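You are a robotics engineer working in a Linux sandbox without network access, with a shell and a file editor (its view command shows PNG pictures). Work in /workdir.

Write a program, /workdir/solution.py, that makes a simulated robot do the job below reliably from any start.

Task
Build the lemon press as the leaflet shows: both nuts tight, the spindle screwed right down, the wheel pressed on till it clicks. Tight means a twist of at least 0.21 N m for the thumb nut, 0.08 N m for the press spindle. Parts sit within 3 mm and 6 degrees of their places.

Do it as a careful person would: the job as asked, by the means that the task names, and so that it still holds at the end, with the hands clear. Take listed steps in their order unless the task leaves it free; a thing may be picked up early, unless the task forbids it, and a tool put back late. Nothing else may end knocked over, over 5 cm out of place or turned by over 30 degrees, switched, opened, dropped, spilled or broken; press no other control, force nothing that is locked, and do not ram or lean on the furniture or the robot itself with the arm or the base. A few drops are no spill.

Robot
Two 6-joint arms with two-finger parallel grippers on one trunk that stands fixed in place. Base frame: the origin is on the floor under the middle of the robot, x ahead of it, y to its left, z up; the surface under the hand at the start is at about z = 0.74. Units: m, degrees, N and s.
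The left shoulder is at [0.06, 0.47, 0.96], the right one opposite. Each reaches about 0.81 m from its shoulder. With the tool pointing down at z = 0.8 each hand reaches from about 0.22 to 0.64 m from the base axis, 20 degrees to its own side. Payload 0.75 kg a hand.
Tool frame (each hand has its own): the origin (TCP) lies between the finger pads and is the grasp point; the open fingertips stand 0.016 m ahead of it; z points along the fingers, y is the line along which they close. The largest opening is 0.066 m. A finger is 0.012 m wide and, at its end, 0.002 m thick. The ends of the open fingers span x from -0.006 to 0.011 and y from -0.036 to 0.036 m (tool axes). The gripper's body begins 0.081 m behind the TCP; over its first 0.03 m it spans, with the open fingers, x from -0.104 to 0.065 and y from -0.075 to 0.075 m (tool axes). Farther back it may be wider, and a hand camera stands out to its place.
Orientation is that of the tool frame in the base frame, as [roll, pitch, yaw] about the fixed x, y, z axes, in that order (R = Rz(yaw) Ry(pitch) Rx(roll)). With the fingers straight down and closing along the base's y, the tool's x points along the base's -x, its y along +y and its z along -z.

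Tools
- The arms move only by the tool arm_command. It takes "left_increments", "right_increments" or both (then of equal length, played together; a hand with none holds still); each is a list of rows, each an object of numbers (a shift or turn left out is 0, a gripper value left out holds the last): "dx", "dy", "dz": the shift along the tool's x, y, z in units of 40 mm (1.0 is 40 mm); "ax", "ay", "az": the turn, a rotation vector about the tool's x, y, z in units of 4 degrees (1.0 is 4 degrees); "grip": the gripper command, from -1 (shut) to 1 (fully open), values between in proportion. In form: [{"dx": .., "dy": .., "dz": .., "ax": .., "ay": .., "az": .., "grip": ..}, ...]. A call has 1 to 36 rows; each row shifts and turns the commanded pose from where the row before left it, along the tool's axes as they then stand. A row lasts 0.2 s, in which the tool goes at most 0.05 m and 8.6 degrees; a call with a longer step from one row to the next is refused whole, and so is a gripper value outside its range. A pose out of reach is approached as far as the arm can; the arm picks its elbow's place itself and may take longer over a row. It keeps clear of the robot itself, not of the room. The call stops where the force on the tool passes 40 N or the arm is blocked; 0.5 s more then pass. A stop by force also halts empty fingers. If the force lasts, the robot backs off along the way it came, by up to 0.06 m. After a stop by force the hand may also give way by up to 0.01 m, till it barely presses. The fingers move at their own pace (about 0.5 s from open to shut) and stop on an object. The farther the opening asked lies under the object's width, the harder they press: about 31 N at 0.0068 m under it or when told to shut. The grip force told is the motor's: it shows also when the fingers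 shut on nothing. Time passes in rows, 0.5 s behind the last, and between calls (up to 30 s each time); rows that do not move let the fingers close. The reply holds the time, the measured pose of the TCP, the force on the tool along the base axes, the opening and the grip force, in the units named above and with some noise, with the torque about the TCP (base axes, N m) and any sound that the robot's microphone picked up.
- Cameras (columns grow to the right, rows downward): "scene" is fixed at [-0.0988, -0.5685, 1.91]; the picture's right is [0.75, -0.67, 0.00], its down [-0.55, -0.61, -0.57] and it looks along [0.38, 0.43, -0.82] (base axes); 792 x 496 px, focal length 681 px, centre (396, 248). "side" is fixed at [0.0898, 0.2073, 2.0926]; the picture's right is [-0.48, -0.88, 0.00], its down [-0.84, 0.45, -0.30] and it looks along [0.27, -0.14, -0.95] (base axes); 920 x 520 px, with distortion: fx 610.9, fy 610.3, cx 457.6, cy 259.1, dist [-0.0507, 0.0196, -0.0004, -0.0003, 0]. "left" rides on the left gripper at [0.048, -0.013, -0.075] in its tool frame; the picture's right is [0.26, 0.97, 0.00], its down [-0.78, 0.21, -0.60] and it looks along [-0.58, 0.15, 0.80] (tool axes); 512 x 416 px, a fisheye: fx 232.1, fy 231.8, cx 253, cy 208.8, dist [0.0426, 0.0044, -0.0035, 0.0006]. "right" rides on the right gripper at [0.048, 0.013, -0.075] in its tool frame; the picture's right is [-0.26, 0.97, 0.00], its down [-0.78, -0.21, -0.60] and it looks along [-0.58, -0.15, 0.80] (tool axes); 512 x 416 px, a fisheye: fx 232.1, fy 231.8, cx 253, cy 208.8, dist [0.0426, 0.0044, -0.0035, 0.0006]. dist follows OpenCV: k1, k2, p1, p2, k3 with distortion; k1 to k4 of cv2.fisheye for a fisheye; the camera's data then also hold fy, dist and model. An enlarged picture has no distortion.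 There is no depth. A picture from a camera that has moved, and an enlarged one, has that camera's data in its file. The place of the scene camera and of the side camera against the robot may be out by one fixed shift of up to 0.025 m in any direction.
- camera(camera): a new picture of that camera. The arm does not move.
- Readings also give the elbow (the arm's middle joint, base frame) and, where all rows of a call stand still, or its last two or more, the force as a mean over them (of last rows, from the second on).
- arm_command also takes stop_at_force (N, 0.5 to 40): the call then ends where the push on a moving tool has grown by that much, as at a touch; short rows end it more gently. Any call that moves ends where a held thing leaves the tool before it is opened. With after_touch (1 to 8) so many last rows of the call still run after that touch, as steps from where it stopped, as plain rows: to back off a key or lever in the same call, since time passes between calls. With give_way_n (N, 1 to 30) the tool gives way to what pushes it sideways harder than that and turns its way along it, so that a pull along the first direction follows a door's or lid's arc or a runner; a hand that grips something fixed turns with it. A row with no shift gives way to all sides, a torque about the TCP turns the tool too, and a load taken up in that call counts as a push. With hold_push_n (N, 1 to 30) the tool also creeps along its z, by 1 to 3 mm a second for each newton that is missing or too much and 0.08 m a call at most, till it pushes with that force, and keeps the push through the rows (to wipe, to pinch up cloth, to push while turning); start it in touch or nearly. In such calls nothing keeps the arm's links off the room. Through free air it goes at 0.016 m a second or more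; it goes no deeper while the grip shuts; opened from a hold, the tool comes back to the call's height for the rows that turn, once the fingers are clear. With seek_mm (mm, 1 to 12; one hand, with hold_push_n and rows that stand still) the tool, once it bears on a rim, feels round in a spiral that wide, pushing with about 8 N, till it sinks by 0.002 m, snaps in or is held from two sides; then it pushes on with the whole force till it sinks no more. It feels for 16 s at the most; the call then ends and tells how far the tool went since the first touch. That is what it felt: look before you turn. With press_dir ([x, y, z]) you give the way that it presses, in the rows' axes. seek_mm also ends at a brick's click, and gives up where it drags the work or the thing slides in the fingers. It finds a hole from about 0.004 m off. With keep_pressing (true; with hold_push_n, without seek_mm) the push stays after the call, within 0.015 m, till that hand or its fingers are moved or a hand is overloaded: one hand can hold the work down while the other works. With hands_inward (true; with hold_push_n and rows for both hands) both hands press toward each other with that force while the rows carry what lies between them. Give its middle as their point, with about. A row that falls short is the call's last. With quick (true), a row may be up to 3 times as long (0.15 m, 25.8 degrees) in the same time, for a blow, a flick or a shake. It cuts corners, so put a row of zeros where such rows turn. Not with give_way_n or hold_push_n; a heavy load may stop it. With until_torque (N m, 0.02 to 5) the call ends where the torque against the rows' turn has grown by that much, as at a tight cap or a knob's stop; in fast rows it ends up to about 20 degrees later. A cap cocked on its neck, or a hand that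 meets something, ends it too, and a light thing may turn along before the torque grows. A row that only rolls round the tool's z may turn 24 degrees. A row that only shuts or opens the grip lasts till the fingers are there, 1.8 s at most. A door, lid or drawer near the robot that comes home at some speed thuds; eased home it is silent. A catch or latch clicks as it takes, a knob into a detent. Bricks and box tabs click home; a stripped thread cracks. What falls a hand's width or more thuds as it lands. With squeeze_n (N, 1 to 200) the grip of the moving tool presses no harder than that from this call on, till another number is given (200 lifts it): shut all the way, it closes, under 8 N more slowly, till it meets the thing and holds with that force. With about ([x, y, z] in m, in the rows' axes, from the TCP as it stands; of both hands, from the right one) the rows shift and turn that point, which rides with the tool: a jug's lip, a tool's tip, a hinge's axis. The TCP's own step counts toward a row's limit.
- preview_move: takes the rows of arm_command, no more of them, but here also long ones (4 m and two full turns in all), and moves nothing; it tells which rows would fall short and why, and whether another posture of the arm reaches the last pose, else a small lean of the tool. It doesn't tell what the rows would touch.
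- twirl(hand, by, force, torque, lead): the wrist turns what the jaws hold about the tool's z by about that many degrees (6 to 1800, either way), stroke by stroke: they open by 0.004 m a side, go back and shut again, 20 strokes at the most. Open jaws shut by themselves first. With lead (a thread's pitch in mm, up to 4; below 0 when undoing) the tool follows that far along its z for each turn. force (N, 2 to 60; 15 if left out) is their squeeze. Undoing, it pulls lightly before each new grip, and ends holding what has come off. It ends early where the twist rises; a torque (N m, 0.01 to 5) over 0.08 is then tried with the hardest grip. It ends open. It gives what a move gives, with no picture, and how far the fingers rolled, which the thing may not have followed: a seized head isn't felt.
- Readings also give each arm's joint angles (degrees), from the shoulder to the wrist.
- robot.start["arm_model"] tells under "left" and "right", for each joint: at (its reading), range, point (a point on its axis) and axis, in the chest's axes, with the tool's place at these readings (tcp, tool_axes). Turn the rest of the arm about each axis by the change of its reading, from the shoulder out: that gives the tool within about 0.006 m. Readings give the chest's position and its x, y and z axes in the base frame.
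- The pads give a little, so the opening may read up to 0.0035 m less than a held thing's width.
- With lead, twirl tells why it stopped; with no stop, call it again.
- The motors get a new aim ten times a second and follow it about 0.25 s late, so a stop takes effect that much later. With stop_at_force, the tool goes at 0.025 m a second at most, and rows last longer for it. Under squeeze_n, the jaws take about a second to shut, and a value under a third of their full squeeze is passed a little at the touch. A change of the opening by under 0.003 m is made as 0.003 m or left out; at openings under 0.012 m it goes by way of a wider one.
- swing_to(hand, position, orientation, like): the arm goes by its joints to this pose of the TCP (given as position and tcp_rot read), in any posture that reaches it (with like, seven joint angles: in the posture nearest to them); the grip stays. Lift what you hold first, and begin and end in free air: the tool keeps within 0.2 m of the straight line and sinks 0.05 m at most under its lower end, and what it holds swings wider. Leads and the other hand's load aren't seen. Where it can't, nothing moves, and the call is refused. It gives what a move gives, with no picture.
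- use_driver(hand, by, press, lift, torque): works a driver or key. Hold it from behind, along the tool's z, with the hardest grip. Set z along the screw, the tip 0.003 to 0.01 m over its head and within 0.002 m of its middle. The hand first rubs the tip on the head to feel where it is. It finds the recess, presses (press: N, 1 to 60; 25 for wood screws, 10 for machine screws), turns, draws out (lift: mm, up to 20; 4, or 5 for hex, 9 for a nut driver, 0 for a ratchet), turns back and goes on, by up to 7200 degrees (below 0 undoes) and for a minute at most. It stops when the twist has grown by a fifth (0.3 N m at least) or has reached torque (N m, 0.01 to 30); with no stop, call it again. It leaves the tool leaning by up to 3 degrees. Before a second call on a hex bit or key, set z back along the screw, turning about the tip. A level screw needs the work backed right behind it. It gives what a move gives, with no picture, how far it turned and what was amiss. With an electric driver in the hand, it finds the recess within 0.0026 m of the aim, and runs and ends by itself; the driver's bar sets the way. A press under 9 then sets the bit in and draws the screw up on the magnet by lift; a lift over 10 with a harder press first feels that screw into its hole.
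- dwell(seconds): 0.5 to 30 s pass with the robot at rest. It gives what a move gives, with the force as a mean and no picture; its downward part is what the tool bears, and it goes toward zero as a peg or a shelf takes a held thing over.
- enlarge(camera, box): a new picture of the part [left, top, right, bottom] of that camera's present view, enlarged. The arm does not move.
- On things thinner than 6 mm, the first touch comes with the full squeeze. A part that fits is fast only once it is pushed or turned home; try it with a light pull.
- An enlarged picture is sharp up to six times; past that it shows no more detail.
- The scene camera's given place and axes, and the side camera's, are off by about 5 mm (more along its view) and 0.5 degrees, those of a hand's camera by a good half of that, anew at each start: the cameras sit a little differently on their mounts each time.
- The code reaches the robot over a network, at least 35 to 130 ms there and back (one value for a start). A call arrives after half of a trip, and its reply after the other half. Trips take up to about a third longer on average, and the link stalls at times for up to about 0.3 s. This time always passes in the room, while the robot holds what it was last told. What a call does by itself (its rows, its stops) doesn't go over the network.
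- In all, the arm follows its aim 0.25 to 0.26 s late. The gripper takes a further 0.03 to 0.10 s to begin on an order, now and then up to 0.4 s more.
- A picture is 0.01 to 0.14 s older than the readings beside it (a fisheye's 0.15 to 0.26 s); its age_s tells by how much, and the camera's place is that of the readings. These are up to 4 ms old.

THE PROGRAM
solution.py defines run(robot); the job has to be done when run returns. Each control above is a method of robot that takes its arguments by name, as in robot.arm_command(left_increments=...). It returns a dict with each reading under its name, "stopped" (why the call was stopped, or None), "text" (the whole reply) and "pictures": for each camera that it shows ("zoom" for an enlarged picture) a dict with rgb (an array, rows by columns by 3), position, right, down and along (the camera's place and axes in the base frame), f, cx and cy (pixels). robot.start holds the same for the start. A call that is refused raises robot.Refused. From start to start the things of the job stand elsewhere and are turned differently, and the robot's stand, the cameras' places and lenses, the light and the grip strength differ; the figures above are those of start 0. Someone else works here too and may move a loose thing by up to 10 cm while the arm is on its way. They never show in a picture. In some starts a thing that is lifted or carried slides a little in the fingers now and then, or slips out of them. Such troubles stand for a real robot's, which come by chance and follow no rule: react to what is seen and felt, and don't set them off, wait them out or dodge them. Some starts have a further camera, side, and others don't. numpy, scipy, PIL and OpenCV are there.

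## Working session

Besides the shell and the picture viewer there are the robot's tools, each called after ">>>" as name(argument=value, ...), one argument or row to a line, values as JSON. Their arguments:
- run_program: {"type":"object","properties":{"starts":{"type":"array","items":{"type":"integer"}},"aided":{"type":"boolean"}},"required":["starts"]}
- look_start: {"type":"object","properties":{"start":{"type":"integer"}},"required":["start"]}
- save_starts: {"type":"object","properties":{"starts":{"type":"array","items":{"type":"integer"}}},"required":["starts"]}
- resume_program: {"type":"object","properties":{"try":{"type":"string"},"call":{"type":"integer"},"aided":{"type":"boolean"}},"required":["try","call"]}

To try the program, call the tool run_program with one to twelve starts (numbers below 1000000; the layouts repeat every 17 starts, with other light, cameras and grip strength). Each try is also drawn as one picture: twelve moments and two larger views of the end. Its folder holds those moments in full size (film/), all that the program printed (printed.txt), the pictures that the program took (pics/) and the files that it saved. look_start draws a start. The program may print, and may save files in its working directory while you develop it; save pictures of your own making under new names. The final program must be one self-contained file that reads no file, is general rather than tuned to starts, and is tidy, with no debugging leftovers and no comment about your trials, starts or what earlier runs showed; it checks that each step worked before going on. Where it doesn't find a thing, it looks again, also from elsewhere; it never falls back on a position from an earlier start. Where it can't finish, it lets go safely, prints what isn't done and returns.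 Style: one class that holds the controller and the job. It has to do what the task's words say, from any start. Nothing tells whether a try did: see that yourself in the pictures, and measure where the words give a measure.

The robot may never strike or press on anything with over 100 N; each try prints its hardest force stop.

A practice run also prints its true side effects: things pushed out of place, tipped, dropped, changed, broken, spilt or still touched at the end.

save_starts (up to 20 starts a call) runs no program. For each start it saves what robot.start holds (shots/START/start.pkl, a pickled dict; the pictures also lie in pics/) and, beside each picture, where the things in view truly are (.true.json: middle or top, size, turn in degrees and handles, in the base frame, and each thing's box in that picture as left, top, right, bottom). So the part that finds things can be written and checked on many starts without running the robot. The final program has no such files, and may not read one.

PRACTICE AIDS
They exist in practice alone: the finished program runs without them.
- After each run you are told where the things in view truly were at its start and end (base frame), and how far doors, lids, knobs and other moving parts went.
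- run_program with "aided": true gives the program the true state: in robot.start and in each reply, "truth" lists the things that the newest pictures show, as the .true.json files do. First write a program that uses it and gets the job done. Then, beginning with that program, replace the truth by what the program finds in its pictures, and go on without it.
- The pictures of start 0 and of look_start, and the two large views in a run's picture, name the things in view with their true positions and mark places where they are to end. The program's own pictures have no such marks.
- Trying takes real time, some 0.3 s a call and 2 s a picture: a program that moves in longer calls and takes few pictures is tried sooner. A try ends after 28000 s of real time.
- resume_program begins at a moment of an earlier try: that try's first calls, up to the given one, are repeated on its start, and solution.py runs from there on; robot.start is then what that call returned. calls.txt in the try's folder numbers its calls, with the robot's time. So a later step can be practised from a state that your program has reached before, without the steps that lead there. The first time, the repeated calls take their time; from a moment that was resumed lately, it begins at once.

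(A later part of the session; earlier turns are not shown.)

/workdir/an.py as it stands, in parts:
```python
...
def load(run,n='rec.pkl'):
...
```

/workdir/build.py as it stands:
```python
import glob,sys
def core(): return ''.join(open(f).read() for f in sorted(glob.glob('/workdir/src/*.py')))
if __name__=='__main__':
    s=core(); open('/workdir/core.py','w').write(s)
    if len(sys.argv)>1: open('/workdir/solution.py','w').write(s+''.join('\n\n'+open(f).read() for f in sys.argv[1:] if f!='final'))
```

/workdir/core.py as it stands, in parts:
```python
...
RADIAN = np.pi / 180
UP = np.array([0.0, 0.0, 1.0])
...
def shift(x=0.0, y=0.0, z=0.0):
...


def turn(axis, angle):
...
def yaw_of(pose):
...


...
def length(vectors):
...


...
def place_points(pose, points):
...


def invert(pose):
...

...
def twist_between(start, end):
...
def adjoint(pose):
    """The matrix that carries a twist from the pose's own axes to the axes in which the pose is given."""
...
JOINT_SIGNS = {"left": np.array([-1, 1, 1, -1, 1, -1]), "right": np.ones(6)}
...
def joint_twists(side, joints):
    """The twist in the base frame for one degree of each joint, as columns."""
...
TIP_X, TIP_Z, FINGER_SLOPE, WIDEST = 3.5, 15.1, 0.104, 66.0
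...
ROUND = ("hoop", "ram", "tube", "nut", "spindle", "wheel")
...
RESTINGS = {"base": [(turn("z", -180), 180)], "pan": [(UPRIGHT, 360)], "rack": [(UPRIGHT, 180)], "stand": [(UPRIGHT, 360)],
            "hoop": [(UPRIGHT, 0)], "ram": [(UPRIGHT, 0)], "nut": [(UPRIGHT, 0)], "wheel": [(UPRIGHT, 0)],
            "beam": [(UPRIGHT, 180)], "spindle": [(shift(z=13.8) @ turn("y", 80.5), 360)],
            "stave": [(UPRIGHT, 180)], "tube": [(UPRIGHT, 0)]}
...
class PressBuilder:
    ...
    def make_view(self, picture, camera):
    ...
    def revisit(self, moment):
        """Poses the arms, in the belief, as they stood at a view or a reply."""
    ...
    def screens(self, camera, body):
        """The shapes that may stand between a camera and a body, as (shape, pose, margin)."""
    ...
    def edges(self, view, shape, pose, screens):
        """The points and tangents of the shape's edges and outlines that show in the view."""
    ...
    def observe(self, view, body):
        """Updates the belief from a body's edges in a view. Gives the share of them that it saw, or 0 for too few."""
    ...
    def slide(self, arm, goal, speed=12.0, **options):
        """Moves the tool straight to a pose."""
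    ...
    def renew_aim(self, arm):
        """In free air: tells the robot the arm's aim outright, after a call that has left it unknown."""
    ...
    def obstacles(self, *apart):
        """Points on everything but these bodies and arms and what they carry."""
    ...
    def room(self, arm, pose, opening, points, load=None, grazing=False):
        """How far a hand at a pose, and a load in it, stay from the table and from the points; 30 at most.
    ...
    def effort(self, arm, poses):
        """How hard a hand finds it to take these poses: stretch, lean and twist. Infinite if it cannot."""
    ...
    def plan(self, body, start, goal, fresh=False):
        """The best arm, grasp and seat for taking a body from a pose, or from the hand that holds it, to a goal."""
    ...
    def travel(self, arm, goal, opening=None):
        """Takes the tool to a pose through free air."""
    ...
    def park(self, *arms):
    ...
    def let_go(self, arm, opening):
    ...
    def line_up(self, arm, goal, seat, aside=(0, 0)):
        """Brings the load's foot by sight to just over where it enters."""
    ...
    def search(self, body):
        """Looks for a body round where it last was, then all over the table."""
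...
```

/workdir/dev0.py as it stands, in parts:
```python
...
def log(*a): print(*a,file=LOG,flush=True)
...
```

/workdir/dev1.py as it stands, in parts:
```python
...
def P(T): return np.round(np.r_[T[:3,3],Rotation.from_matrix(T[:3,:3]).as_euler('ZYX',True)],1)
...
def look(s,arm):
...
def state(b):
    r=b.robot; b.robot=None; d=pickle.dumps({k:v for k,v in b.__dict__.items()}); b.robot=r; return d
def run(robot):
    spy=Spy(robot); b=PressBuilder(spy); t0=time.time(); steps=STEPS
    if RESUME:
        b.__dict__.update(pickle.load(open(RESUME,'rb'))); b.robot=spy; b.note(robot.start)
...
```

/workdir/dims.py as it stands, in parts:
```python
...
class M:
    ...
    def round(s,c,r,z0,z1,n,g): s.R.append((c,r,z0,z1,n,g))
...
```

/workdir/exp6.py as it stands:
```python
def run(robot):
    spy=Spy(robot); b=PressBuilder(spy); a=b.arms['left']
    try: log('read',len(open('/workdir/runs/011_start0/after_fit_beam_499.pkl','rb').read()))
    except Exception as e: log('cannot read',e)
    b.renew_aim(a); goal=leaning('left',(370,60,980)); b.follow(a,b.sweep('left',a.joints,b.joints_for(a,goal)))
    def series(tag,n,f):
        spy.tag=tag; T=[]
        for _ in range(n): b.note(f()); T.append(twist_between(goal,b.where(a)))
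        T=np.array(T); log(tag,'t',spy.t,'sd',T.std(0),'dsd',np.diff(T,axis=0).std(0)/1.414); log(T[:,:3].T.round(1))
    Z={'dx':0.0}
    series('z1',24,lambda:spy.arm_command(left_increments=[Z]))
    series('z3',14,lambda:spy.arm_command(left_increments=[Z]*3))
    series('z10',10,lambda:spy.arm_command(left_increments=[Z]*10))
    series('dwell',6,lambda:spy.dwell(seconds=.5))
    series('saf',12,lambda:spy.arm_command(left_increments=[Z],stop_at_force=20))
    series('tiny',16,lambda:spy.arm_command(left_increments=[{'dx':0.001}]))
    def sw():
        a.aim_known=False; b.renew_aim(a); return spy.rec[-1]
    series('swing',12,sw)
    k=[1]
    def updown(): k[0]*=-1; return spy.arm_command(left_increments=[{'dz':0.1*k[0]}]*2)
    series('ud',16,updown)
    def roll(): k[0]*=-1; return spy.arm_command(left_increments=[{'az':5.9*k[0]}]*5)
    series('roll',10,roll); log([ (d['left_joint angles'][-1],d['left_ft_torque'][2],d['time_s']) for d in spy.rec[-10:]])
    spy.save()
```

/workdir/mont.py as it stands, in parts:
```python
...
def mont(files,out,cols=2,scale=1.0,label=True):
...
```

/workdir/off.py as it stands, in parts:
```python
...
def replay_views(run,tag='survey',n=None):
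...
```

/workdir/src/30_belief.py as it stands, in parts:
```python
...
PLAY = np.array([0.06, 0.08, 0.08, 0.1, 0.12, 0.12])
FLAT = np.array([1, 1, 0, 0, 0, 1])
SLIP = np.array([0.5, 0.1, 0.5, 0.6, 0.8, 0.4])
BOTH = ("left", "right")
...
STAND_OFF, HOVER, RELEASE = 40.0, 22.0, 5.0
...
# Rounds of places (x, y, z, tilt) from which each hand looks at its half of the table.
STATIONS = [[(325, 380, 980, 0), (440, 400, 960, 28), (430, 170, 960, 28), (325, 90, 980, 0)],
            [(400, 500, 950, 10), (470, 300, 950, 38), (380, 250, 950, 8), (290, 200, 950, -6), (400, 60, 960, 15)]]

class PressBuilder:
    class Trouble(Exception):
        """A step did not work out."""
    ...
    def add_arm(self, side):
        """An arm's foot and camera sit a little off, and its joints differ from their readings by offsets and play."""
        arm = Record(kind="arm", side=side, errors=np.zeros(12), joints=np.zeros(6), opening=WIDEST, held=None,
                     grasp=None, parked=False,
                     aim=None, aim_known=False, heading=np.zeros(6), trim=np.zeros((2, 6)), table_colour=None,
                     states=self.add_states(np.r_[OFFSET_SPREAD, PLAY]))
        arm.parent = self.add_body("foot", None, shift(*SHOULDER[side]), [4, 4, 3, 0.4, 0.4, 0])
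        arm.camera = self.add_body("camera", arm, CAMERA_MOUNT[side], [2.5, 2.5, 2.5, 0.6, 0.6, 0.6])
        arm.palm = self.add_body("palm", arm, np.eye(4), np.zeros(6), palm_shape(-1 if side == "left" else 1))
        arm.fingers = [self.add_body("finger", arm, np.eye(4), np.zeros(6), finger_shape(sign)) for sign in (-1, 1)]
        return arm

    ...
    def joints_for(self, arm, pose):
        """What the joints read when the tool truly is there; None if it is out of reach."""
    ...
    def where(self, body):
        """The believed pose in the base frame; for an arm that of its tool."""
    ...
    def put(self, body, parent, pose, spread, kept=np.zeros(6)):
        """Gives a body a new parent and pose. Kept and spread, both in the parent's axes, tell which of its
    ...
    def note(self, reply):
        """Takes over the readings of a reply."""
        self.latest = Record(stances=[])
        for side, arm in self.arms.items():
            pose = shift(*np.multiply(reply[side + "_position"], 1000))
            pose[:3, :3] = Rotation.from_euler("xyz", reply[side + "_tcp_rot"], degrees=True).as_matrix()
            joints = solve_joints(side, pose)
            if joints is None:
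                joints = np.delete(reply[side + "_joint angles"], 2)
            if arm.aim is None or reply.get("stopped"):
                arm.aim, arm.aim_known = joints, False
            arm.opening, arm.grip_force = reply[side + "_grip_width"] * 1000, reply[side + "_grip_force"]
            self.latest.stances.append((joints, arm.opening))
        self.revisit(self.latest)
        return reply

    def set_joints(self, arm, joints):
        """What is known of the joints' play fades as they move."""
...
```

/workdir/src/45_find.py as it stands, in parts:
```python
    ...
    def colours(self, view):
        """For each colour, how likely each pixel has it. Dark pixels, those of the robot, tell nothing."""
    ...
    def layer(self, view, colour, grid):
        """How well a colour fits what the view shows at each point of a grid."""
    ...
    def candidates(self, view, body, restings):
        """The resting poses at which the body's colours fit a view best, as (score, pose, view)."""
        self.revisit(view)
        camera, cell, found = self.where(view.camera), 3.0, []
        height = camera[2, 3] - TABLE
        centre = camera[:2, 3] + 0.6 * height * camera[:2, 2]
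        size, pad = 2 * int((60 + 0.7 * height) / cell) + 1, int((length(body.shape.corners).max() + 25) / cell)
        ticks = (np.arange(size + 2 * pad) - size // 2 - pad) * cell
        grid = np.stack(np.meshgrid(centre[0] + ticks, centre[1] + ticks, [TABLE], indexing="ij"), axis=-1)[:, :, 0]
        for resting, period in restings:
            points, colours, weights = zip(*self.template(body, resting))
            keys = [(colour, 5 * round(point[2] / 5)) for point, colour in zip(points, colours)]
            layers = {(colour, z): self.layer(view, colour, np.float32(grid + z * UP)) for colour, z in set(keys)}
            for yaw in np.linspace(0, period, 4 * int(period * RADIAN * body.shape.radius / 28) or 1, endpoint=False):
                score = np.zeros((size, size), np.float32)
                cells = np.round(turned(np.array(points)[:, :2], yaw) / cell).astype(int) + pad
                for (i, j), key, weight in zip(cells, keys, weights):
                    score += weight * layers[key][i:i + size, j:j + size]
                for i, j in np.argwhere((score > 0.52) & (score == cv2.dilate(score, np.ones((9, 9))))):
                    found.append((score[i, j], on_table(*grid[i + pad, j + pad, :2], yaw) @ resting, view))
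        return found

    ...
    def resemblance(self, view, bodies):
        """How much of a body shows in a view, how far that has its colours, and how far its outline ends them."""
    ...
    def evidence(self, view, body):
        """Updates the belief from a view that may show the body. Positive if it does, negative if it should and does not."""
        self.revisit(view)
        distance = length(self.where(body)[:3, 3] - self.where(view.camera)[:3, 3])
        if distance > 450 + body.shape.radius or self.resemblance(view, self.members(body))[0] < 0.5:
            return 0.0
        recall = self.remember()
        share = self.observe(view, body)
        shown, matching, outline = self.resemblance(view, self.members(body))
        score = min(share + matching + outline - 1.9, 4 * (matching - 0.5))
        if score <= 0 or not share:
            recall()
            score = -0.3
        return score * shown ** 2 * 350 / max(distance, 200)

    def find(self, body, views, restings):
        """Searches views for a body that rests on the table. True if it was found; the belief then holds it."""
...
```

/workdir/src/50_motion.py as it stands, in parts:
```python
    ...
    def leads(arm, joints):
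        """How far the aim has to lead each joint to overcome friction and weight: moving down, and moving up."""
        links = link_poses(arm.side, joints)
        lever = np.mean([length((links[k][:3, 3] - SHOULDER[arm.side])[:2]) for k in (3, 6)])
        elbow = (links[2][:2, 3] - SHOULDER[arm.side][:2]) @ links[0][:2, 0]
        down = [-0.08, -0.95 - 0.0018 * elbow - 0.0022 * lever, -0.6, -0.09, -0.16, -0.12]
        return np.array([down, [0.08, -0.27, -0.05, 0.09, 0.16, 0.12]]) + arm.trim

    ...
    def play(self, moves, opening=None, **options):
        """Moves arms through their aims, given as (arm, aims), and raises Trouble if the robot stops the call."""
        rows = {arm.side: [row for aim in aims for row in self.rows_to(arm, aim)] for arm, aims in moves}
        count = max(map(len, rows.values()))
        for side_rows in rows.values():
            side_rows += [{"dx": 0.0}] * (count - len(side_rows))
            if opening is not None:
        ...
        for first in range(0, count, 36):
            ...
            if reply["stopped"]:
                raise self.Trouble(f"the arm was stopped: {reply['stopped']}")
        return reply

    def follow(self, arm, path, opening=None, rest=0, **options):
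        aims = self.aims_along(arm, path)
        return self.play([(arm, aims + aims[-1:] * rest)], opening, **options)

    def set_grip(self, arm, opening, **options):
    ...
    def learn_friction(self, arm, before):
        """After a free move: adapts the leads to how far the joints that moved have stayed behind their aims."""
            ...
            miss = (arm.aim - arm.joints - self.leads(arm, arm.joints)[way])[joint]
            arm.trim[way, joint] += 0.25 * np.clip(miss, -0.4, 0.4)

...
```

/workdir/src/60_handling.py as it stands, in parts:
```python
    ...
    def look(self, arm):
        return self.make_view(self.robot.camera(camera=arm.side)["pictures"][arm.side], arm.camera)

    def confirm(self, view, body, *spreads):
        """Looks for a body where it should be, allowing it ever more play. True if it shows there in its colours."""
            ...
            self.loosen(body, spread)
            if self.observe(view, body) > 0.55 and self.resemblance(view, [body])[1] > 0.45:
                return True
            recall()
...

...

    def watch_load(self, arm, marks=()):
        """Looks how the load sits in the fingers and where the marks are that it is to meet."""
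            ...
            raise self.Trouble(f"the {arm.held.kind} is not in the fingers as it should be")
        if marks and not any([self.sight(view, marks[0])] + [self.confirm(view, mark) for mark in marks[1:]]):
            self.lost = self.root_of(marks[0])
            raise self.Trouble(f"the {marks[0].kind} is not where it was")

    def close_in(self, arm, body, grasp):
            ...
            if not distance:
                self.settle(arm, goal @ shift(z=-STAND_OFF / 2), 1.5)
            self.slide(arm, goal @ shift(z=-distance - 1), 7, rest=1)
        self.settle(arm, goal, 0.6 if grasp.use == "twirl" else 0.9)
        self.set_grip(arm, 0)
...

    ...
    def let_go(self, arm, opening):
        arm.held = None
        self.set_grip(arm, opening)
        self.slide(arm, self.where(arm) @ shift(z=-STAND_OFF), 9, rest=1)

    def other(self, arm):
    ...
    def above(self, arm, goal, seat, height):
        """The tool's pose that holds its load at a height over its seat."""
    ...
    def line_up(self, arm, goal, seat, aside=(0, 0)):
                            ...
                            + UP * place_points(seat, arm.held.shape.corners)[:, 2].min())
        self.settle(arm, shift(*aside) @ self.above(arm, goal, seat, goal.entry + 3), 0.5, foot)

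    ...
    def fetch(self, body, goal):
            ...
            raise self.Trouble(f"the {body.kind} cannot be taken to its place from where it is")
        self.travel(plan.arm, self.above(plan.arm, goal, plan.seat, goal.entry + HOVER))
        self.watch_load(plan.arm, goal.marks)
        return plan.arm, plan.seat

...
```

View /workdir/v/a.png

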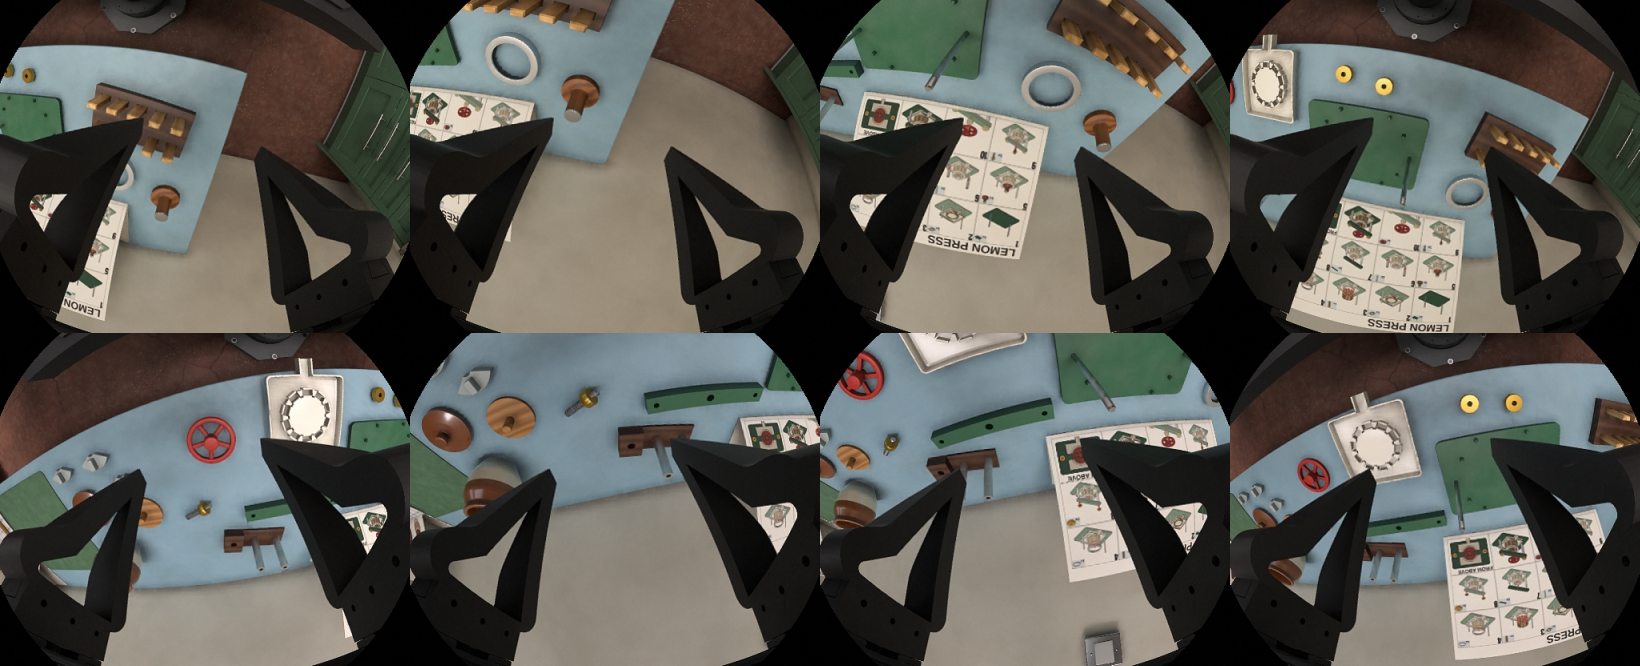

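```bash
cd /workdir && cat > ed.py <<'E'
def sub(f,a,b,n=1):
    p='/workdir/src/'+f if not f.startswith('/') else f; s=open(p).read(); assert s.count(a)>=1,(f,a[:60]); assert n!=1 or s.count(a)==1,('many',f,a[:60]); open(p,'w').write(s.replace(a,b))
def method(f,name,text):
    """replace a whole method (incl. decorator) by text"""
    import re
    p='/workdir/src/'+f; s=open(p).read()
    m=re.search(r'(    @staticmethod\n)?    def '+name+r'\(.*?(?=\n    (?:@|def |# ---)|\Z)',s,re.S); assert m,name
    open(p,'w').write(s[:m.start()]+(text.strip('\n')+'\n' if text else '')+s[m.end()+(0 if text else 1):])
E
cat > e1.py <<'E'
from ed import *
method('50_motion.py','settle','''
    def settle(self, arm, goal, tolerance=0.7, spot=(0, 0, 0), lever=0.0):
        """Corrects the tool's pose at a spot in its axes, by those joints that gain more than their friction spoils.
        The lever tells how far from the spot a turn about the vertical matters."""
        weights = np.array([1, 1, 0.35, 0.5, 0.5, max(0.3, lever * RADIAN)])
        for _ in range(4):
            here, before = self.where(arm) @ shift(*spot), arm.joints
            miss = weights * (np.kron(np.eye(2), here[:3, :3]) @ twist_between(here, goal @ shift(*spot)))
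            effects = weights[:, None] * (adjoint(shift(*-here[:3, 3])) @ joint_twists(arm.side, before + arm.errors[:6]))
            options = []
            for used in itertools.product((0, 1), repeat=6):
                change = np.linalg.lstsq(effects * used, miss, rcond=1e-4)[0] * used
                scatter = JOINT_SCATTER * used * np.where(np.sign(change) == arm.heading, 1, 1.7)
                options.append((length(np.r_[miss - effects @ change, scatter * length(effects.T)]), change))
            change = min(options, key=lambda option: option[0])[1]
            if length(miss) < tolerance or not change.any():
                return
            down, up = self.leads(arm, before)
            aim = np.where(np.sign(change) * arm.heading < 0, before + np.where(change > 0, up, down), arm.aim) + change
            arm.heading = np.where(change, np.sign(change), arm.heading)
            self.play([(arm, np.linspace(arm.aim, aim, 4)[1:])])
            self.learn_friction(arm, before)

    def roll(self, arm, degrees, pace=23.0, **options):
        """Turns the wrist alone, clockwise as the tool looks; the pace is the most degrees in a row."""
        count = int(abs(degrees) / pace) + 1
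        arm.aim = arm.aim + np.eye(6)[5] * degrees * JOINT_SIGNS[arm.side]
        return self.note(self.robot.arm_command(**{arm.side + "_increments": [{"az": degrees / count / 4}] * count}, **options))
''')
sub('50_motion.py','''        down = [-0.08, -0.95 - 0.0018 * elbow - 0.0022 * lever, -0.6, -0.09, -0.16, -0.12]
        return np.array([down, [0.08, -0.27, -0.05, 0.09, 0.16, 0.12]]) + arm.trim''','''        down = [-0.14, -0.95 - 0.0018 * elbow - 0.0022 * lever, -0.72, -0.1, -0.22, -0.14]
        return np.array([down, [0.14, -0.3, -0.03, 0.1, 0.26, 0.14]]) + arm.trim''')
sub('50_motion.py','''                raise self.Trouble(f"the arm was stopped: {reply['stopped']}")
''','''                raise self.Trouble(f"the arm was stopped: {reply['stopped']}")
            if "out of reach" in reply["text"] or "leant on" in reply["text"]:
                for arm, _ in moves:
                    arm.aim, arm.aim_known = arm.joints, False
                raise self.Trouble("the arm could not go where it was sent")
''')
sub('50_motion.py','arm.trim[way, joint] += 0.25 * np.clip(miss, -0.4, 0.4)','arm.trim[way, joint] += 0.15 * np.clip(miss, -0.4, 0.4)')
sub('30_belief.py','FLAT = np','JOINT_SCATTER = np.array([0.06, 0.14, 0.15, 0.06, 0.09, 0.08])\nFLAT = np')
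sub('30_belief.py','[[(325, 380, 980, 0), (440, 400, 960, 28), (430, 170, 960, 28), (325, 90, 980, 0)],','[[(375, 370, 1000, 0), (450, 420, 970, 14), (430, 200, 980, 16), (345, 90, 990, 0)],')
sub('30_belief.py','(470, 300, 950, 38), (380, 250, 950, 8), (290, 200, 950, -6)','(470, 300, 950, 28), (380, 250, 950, 4), (310, 400, 960, -4)')
sub('60_handling.py','''        arm.held = None
        self.set_grip(arm, opening)''','''        arm.held, arm.aim_known = None, False
        self.set_grip(arm, opening)''')
sub('60_handling.py','''            if self.observe(view, body) > 0.55 and self.resemblance(view, [body])[1] > 0.45:
''','''            share = self.observe(view, body)
            if share > 0.55 and self.resemblance(view, [body])[1] > max(0.25, 1.1 - share):
''')
sub('60_handling.py','''+ [self.confirm(view, mark) for mark in marks[1:]]):
''','''+ [self.confirm(view, mark) for mark in marks[1:]]) \\
                and self.shows(arm, marks):
''')
sub('60_handling.py','''    def watch_load(''','''    def shows(self, arm, marks):
        """True if enough of one of the marks lies open to the arm's camera to tell where it is."""
        view = Record(picture=self.robot.start["pictures"][arm.side], camera=arm.camera)
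        return any(len(self.edges(view, mark.shape, invert(self.where(arm.camera)) @ self.where(mark),
                                  self.screens(arm.camera, mark))[0]) > 70 for mark in marks)

    def vantage(self, arm, hover, marks):
        """The pose nearest to a hover from which the marks show past the load."""
        points = self.obstacles(arm, self.other(arm))
        offsets = sorted(itertools.product((0, -45, 45, -90, 90), (0, -45, 45, -90, 90), (0, 45, 120, 160)), key=length)
        try:
            for pose in (shift(*offset) @ hover for offset in offsets):
                if self.effort(arm, [pose]) < np.inf and (pose is hover or self.room(arm, pose, arm.opening, points, arm.held) > 8):
                    arm.joints = self.joints_for(arm, pose)
                    if self.shows(arm, marks):
                        return pose
        finally:
            arm.joints = self.latest.stances[BOTH.index(arm.side)][0]
        return hover

    def watch_load(''')
sub('60_handling.py','''        self.travel(plan.arm, self.above(plan.arm, goal, plan.seat, goal.entry + HOVER))
        self.watch_load(plan.arm, goal.marks)
        return plan.arm, plan.seat''','''        arm, seat = plan.arm, plan.seat
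        self.park(self.other(arm))
        hover = self.above(arm, goal, seat, goal.entry + HOVER)
        vantage = self.vantage(arm, hover, goal.marks) if goal.marks else hover
        self.travel(arm, vantage)
        self.watch_load(arm, goal.marks)
        moved = self.above(arm, goal, seat, goal.entry + HOVER)
        if np.abs(twist_between(vantage, moved)).max() > 8:
            self.travel(arm, moved)
        return arm, seat''')
sub('60_handling.py','''        try:
            for pose in (shift(*offset) @ hover for offset in offsets):
                if self.effort(arm, [pose]) < np.inf and (pose is hover or self.room''','''        try:
            for offset in offsets:
                pose = shift(*offset) @ hover
                if self.effort(arm, [pose]) < np.inf and (not any(offset) or self.room''')
sub('60_handling.py','goal.entry + 3), 0.5, foot)','goal.entry + 3), 0.7, foot,\n                    arm.held.shape.half[0] * (arm.held.kind not in ROUND))')
sub('60_handling.py','self.settle(arm, goal @ shift(z=-STAND_OFF / 2), 1.5)','self.settle(arm, goal @ shift(z=-STAND_OFF / 2), 2.5)')
sub('60_handling.py','0.6 if grasp.use == "twirl" else 0.9)','0.7 if grasp.use == "twirl" else 1.2)')
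sub('45_find.py','''        best()
        self.revisit(self.latest)
        return best is not recall
''','''        best()
        if best is not recall and body is self.pan:
            self.find_spout(views)
        self.revisit(self.latest)
        return best is not recall

    def find_spout(self, views):
        """The pan looks much the same from all four sides; its spout tells which way it stands."""
        spout, scores = self.pan.shape.skin[self.pan.shape.skin[:, 1] < -75], np.zeros(4)
        quarters = [self.pan.pose @ turn("z", angle) for angle in range(0, 360, 90)]
        for view in views:
            self.revisit(view)
            scores += self.layer(view, "cream", np.array([place_points(pose, spout) for pose in quarters])).mean(axis=1)
        self.put(self.pan, None, quarters[scores.argmax()], FLAT * 0.5, kept=FLAT)
''')
E
python3 e1.py && cat > t26.py <<'E'
from off import *
np.set_printoptions(precision=2,suppress=True,linewidth=200)
b,views=replay_views('011_start0',n=8)
for view in views[::2]:
    b.revisit(view)
    for f in view.camera.parent.fingers: b.observe(view,f)
for body in (b.base,b.pan): print(body.kind,b.find(body,views,RESTINGS[body.kind]),yaw_of(body.pose))
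v=views[0]; c=sorted(b.candidates(v,b.rack,RESTINGS['rack']),key=lambda c:-c[0]); print([(round(x[0],2),x[1][:2,3].round(),round(yaw_of(x[1]))) for x in c[:5]])
C=b.colours(v); mont([v.picture['rgb'][...,::-1].copy()]+[cv2.cvtColor(np.uint8(C[k]*255),cv2.COLOR_GRAY2BGR) for k in('brown','wood','dark')],'v/a.png',4,.7)
im=np.log(v.image+8); f=np.dstack([im[...,0]-im[...,1],im[...,2]-im[...,1],im[...,1]])-v.camera.parent.table_colour; print(f[140,200],f[120,150],f[170,215],f[112,190],v.camera.parent.table_colour)
E
python3 t26.py
```

```text
base True -91.0775748801244
pan True -93.75184425376061
[(np.float32(0.59), array([404., 282.]), 82), (np.float32(0.57), array([404., 282.]), 78), (np.float32(0.56), array([233., 117.]), 90), (np.float32(0.56), array([347., 492.]), 0), (np.float32(0.56), array([401., 285.]), 86)]
[ 0.39 -0.41 -0.75] [ 0.32 -0.14 -0.49] [ 0.38 -0.19 -0.77] [ 0.03 -0.01  0.05] [-0.13  0.02  5.  ]
```

View /workdir/v/a.png

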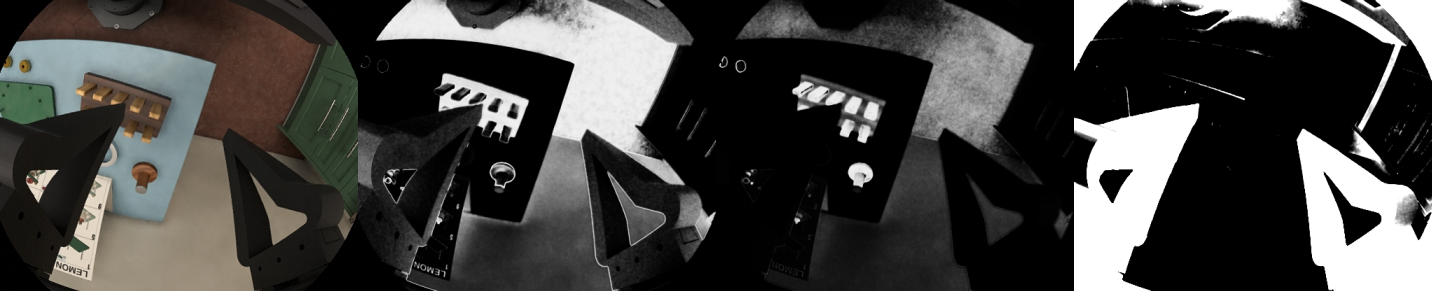

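```bash
cd /workdir && cat > e2.py <<'E'
from ed import *
sub('45_find.py','''        for resting, period in restings:
''','''        table = cv2.morphologyEx(np.uint8(self.layer(view, "table", grid) > 0.6), cv2.MORPH_OPEN, np.ones((5, 5)))
        if table.any():
            cv2.fillConvexPoly(table, cv2.convexHull(cv2.findNonZero(table)), 1)
        on_top = cv2.distanceTransform(table, cv2.DIST_L2, 3)[pad:-pad, pad:-pad] * cell > 0.5 * body.shape.half[:2].min()
        for resting, period in restings:
''')
sub('45_find.py','''            layers = {(colour, z): self.layer(view, colour, np.float32(grid + z * UP)) for colour, z in set(keys)}
''','''            layers = {(colour, z): self.layer(view, colour, np.float32(grid + z * UP)) for colour, z in set(keys)}
            if body is self.rack:
                layers.update({(colour, z): np.maximum(*(self.layer(view, name, grid + z * UP) for name in ("brown", "wood")))
                               for colour, z in layers if colour != "table"})
''')
sub('45_find.py','np.argwhere((score > 0.52) &','np.argwhere(on_top & (score > 0.52) &')
E
python3 e2.py; cat > t27.py <<'E'
# offline survey on recorded views
from off import *
import sys
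for run in sys.argv[1:]:
    b,views=replay_views(run); t0=time.time(); out=[]
    first=views[:8] if not run.startswith('010') else views
    for view in first[::2]:
        b.revisit(view)
        for f in view.camera.parent.fingers: b.observe(view,f)
    for body in [x for x in b.bodies if x.kind in RESTINGS and x.parent is None]:
        ok=b.find(body,first,RESTINGS[body.kind][:1]); out.append(f'{body.kind[:4]}({body.pose[0,3]:.0f},{body.pose[1,3]:.0f},{yaw_of(body.pose):.0f})' if ok else body.kind.upper()+'!')
    print(run,len(first),f'{time.time()-t0:.0f}s',' '.join(out),flush=True)
E
export OMP_NUM_THREADS=1 OPENBLAS_NUM_THREADS=1; python3 build.py; (python3 t27.py 011_start0 011_start3 > v/o1.txt & sleep 1; python3 t27.py 011_start5 010_start1 > v/o2.txt; wait); cat v/o1.txt v/o2.txt
cat > exp8.py <<'E'
def screw_on(s,arm,goal,seat):
    body=arm.held; sg=JOINT_SIGNS[arm.side][5]
    back=-150-sg*arm.joints[5]; seat=seat@turn('z',-back); s.travel(arm,s.above(arm,goal,seat,goal.entry+HOVER)); s.watch_load(arm,goal.marks)
    s.line_up(arm,goal,seat); log('in hand',P(invert(body.pose)),P(body.pose))
    def rep(tag,r):
        T=invert(s.where(goal.parent))@s.where(arm)
        log(tag,f"t{r['time_s']:.0f} tw {sg*arm.joints[5]:.1f} lead {sg*(arm.aim-arm.joints)[5]:.2f} Tz {r[arm.side+'_ft_torque'][2]} F {r[arm.side+'_force']} w {arm.opening:.1f} g {arm.grip_force} tcp",T[:3,3].round(1),r['stopped'] or '',[l for l in r['text'].split('\n') if 'sound' in l or 'hear' in l])
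    for h in (-2,-5,-8,-10):
        rep(f'down{h}',s.slide(arm,s.above(arm,goal,seat,goal.entry+h),3))
        if s.where(arm)[2,3]>s.above(arm,goal,seat,goal.entry+h)[2,3]+2.5: break
    grip=invert(body.pose); rep('soft',s.set_grip(arm,0,squeeze_n=12))
    stop=False
    for stroke in range(9):
        for chunk in range(5):
            r=s.roll(arm,58,until_torque=0.15); rep(f's{stroke}',r)
            if r['stopped'] or abs(r[arm.side+'_ft_torque'][2])>.15: stop=True; break
        s.watch_load(arm,goal.marks) if stroke==0 else None
        if stroke==0: s.put(body,goal.parent,shift(*seat[:2,3],(invert(s.where(goal.parent))@s.where(body))[2,3]),[.2,.2,1,.2,.2,0]); arm.held=None
        s.set_grip(arm,arm.grasp.opening); s.renew_aim(arm)
        rep('back',s.roll(arm,-150-sg*arm.joints[5]))
        v=s.look(arm); s.confirm(v,s.base); s.confirm(v,s.beam); s.confirm(v,body,[.1,.1,2.5,.1,.1,0]); log('NUT',P(body.pose))
        T=s.where(body); tool=T@turn('z',yaw_of(invert(T)@s.where(arm))+180)@turn('y',180)@shift(z=-(6+TIP_Z-3.5)); s.settle(arm,tool,.6)
        rep('shut',s.set_grip(arm,0,squeeze_n=200 if stop else 12))
        if stop: break
    for k in range(40):
        r=s.roll(arm,2 if k<20 else 5); rep('tight',r)
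        if abs(r[arm.side+'_ft_torque'][2])>LIMIT[arm.side]: break
    rep('relax',s.roll(arm,-sg*(arm.aim-arm.joints)[5]))
    s.let_go(arm,arm.grasp.opening); v=s.look(arm); s.confirm(v,s.base); s.confirm(v,s.beam); s.confirm(v,body,[.1,.1,2.5,.1,.1,0]); log('NUT',P(body.pose))
    s.set_grip(arm,50,squeeze_n=200)
PressBuilder.screw_on=screw_on; LIMIT={'left':.4,'right':3}
RESUME='/workdir/runs/011_start0/after_fit_beam_499.pkl'; STEPS=['fit_nuts']
E
python3 build.py dev0.py dev1.py exp8.py
```

```text
011_start0 8 18s base(462,-6,-91) RACK! pan(357,-216,-94) stan(643,-317,-102) beam(549,-248,88) whee(372,-389,-0) hoop(534,228,-0) ram(583,351,-0) nut(342,22,0) nut(330,-49,0) spin(507,-444,113)
011_start3 8 16s base(444,52,-99) rack(330,338,91) pan(405,-213,-60) stan(658,-220,-61) beam(623,-381,4) whee(371,-387,-0) hoop(487,250,-0) ram(479,412,-0) nut(307,39,0) nut(280,145,-0) spin(535,-158,-90)
011_start5 8 17s base(453,57,-86) rack(386,315,90) pan(387,-181,-91) stan(680,-188,-89) beam(533,-391,166) whee(344,-360,-0) hoop(511,259,-0) ram(572,452,-0) nut(291,107,0) NUT! spin(509,-200,-180)
010_start1 12 27s base(472,124,-87) rack(322,366,86) pan(340,-126,103) stan(600,-159,-89) beam(507,-204,103) whee(394,-307,0) hoop(488,375,-0) ram(637,465,-0) nut(314,63,0) nut(304,237,0) SPINDLE!
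```

>>> resume_program(
  try="011_start0",
  call=499,
)

```text
start 0: the program ran to its end; ended at 731 s after 13 calls; force stops 0; side effects: press nut0 is still touched; picture: runs/014_start0/film.png
truly, at the start (base frame, m): press base middle [0.472, -0.002, 0.808], turned -91.0 degrees; juice pan middle [0.352, -0.215, 0.75], turned -93.0 degrees; stave middle [0.392, 0.359, 0.777], turned -98.0 degrees; stave middle [0.388, 0.325, 0.777], turned -98.0 degrees; stave middle [0.383, 0.291, 0.777], turned -98.0 degrees; stave middle [0.378, 0.258, 0.777], turned -98.0 degrees; stave middle [0.374, 0.224, 0.777], turned -98.0 degrees; stave middle [0.444, 0.352, 0.777], turned -98.0 degrees; stave middle [0.439, 0.318, 0.777], turned -98.0 degrees; stave middle [0.435, 0.284, 0.777], turned -98.0 degrees; stave middle [0.43, 0.251, 0.777], turned -98.0 degrees; stave middle [0.425, 0.217, 0.777], turned -98.0 degrees; spacer tube middle [0.652, -0.284, 0.792], turned -102.0 degrees; spacer tube middle [0.641, -0.338, 0.792], turned -102.0 degrees; hoop middle [0.54, 0.233, 0.747], turned -82.0 degrees; press ram middle [0.587, 0.356, 0.774], turned 172.0 degrees
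truly, at the end (base frame, m): press base middle [0.375, 0.031, 0.808], turned -89.0 degrees; juice pan middle [0.387, 0.032, 0.762], turned 91.0 degrees; stave middle [0.407, 0.008, 0.788], turned -125.0 degrees; stave middle [0.388, -0.006, 0.788], turned -161.0 degrees; stave middle [0.363, -0.007, 0.788], turned -17.0 degrees; stave middle [0.343, 0.007, 0.788], turned -53.0 degrees; stave middle [0.334, 0.031, 0.788], turned -89.0 degrees; stave middle [0.341, 0.054, 0.788], turned -125.0 degrees; stave middle [0.361, 0.069, 0.788], turned -161.0 degrees; stave middle [0.386, 0.069, 0.788], turned -17.0 degrees; stave middle [0.406, 0.056, 0.788], turned -53.0 degrees; stave middle [0.414, 0.032, 0.788], turned -89.0 degrees; spacer tube middle [0.373, 0.125, 0.798], turned -58.0 degrees; spacer tube middle [0.377, -0.061, 0.798], turned -59.0 degrees; hoop middle [0.373, 0.03, 0.816], turned -108.0 degrees; press ram middle [0.376, 0.031, 0.802], turned 127.0 degrees
EXC fit_nuts KeyError('left')
real 27 robot 730.6
```

```bash
cd /workdir && python3 - <<'E'
from ed import *
sub('60_handling.py','''        return self.make_view(self.robot.camera(camera=arm.side)["pictures"][arm.side], arm.camera)''','''        arm.view = self.make_view(self.robot.camera(camera=arm.side)["pictures"][arm.side], arm.camera)
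        return arm.view''')
sub('60_handling.py','''        view = Record(picture=self.robot.start["pictures"][arm.side], camera=arm.camera)
        return any(len(self.edges(view, mark''','''        return any(len(self.edges(arm.view, mark''')
sub('30_belief.py','grasp=None, parked=False,','grasp=None, view=None, parked=False,')
sub('/workdir/dev1.py',"    r=b.robot; b.robot=None; d=","    r=b.robot; b.robot=None\n    for a in b.arms.values():\n        if getattr(a,'view',None): a.view.slopes={}; a.view.colours={}\n    d=")
E
python3 build.py dev0.py dev1.py exp8.py
```

```text
(no output)
```

>>> resume_program(
  try="011_start0",
  call=499,
)

```text
start 0: the program ran to its end; ended at 1119 s after 314 calls; force stops 0; side effects: none; picture: runs/015_start0/film.png
truly, at the start (base frame, m): press base middle [0.472, -0.002, 0.808], turned -91.0 degrees; juice pan middle [0.352, -0.215, 0.75], turned -93.0 degrees; stave middle [0.392, 0.359, 0.777], turned -98.0 degrees; stave middle [0.388, 0.325, 0.777], turned -98.0 degrees; stave middle [0.383, 0.291, 0.777], turned -98.0 degrees; stave middle [0.378, 0.258, 0.777], turned -98.0 degrees; stave middle [0.374, 0.224, 0.777], turned -98.0 degrees; stave middle [0.444, 0.352, 0.777], turned -98.0 degrees; stave middle [0.439, 0.318, 0.777], turned -98.0 degrees; stave middle [0.435, 0.284, 0.777], turned -98.0 degrees; stave middle [0.43, 0.251, 0.777], turned -98.0 degrees; stave middle [0.425, 0.217, 0.777], turned -98.0 degrees; spacer tube middle [0.652, -0.284, 0.792], turned -102.0 degrees; spacer tube middle [0.641, -0.338, 0.792], turned -102.0 degrees; hoop middle [0.54, 0.233, 0.747], turned -82.0 degrees; press ram middle [0.587, 0.356, 0.774], turned 172.0 degrees
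truly, at the end (base frame, m): press base middle [0.377, 0.035, 0.808], turned -87.0 degrees; juice pan middle [0.389, 0.035, 0.762], turned 93.0 degrees; stave middle [0.41, 0.013, 0.788], turned -123.0 degrees; stave middle [0.39, -0.002, 0.788], turned -159.0 degrees; stave middle [0.366, -0.004, 0.788], turned -15.0 degrees; stave middle [0.345, 0.01, 0.788], turned -51.0 degrees; stave middle [0.336, 0.033, 0.788], turned -87.0 degrees; stave middle [0.343, 0.056, 0.788], turned -123.0 degrees; stave middle [0.362, 0.072, 0.788], turned -159.0 degrees; stave middle [0.387, 0.073, 0.788], turned -16.0 degrees; stave middle [0.407, 0.06, 0.788], turned -51.0 degrees; stave middle [0.416, 0.036, 0.788], turned -86.0 degrees; spacer tube middle [0.373, 0.128, 0.798], turned -57.0 degrees; spacer tube middle [0.381, -0.058, 0.798], turned -58.0 degrees; hoop middle [0.376, 0.033, 0.815], turned -107.0 degrees; press ram middle [0.378, 0.034, 0.802], turned 129.0 degrees
DONE
real 698 robot 1118.9
```

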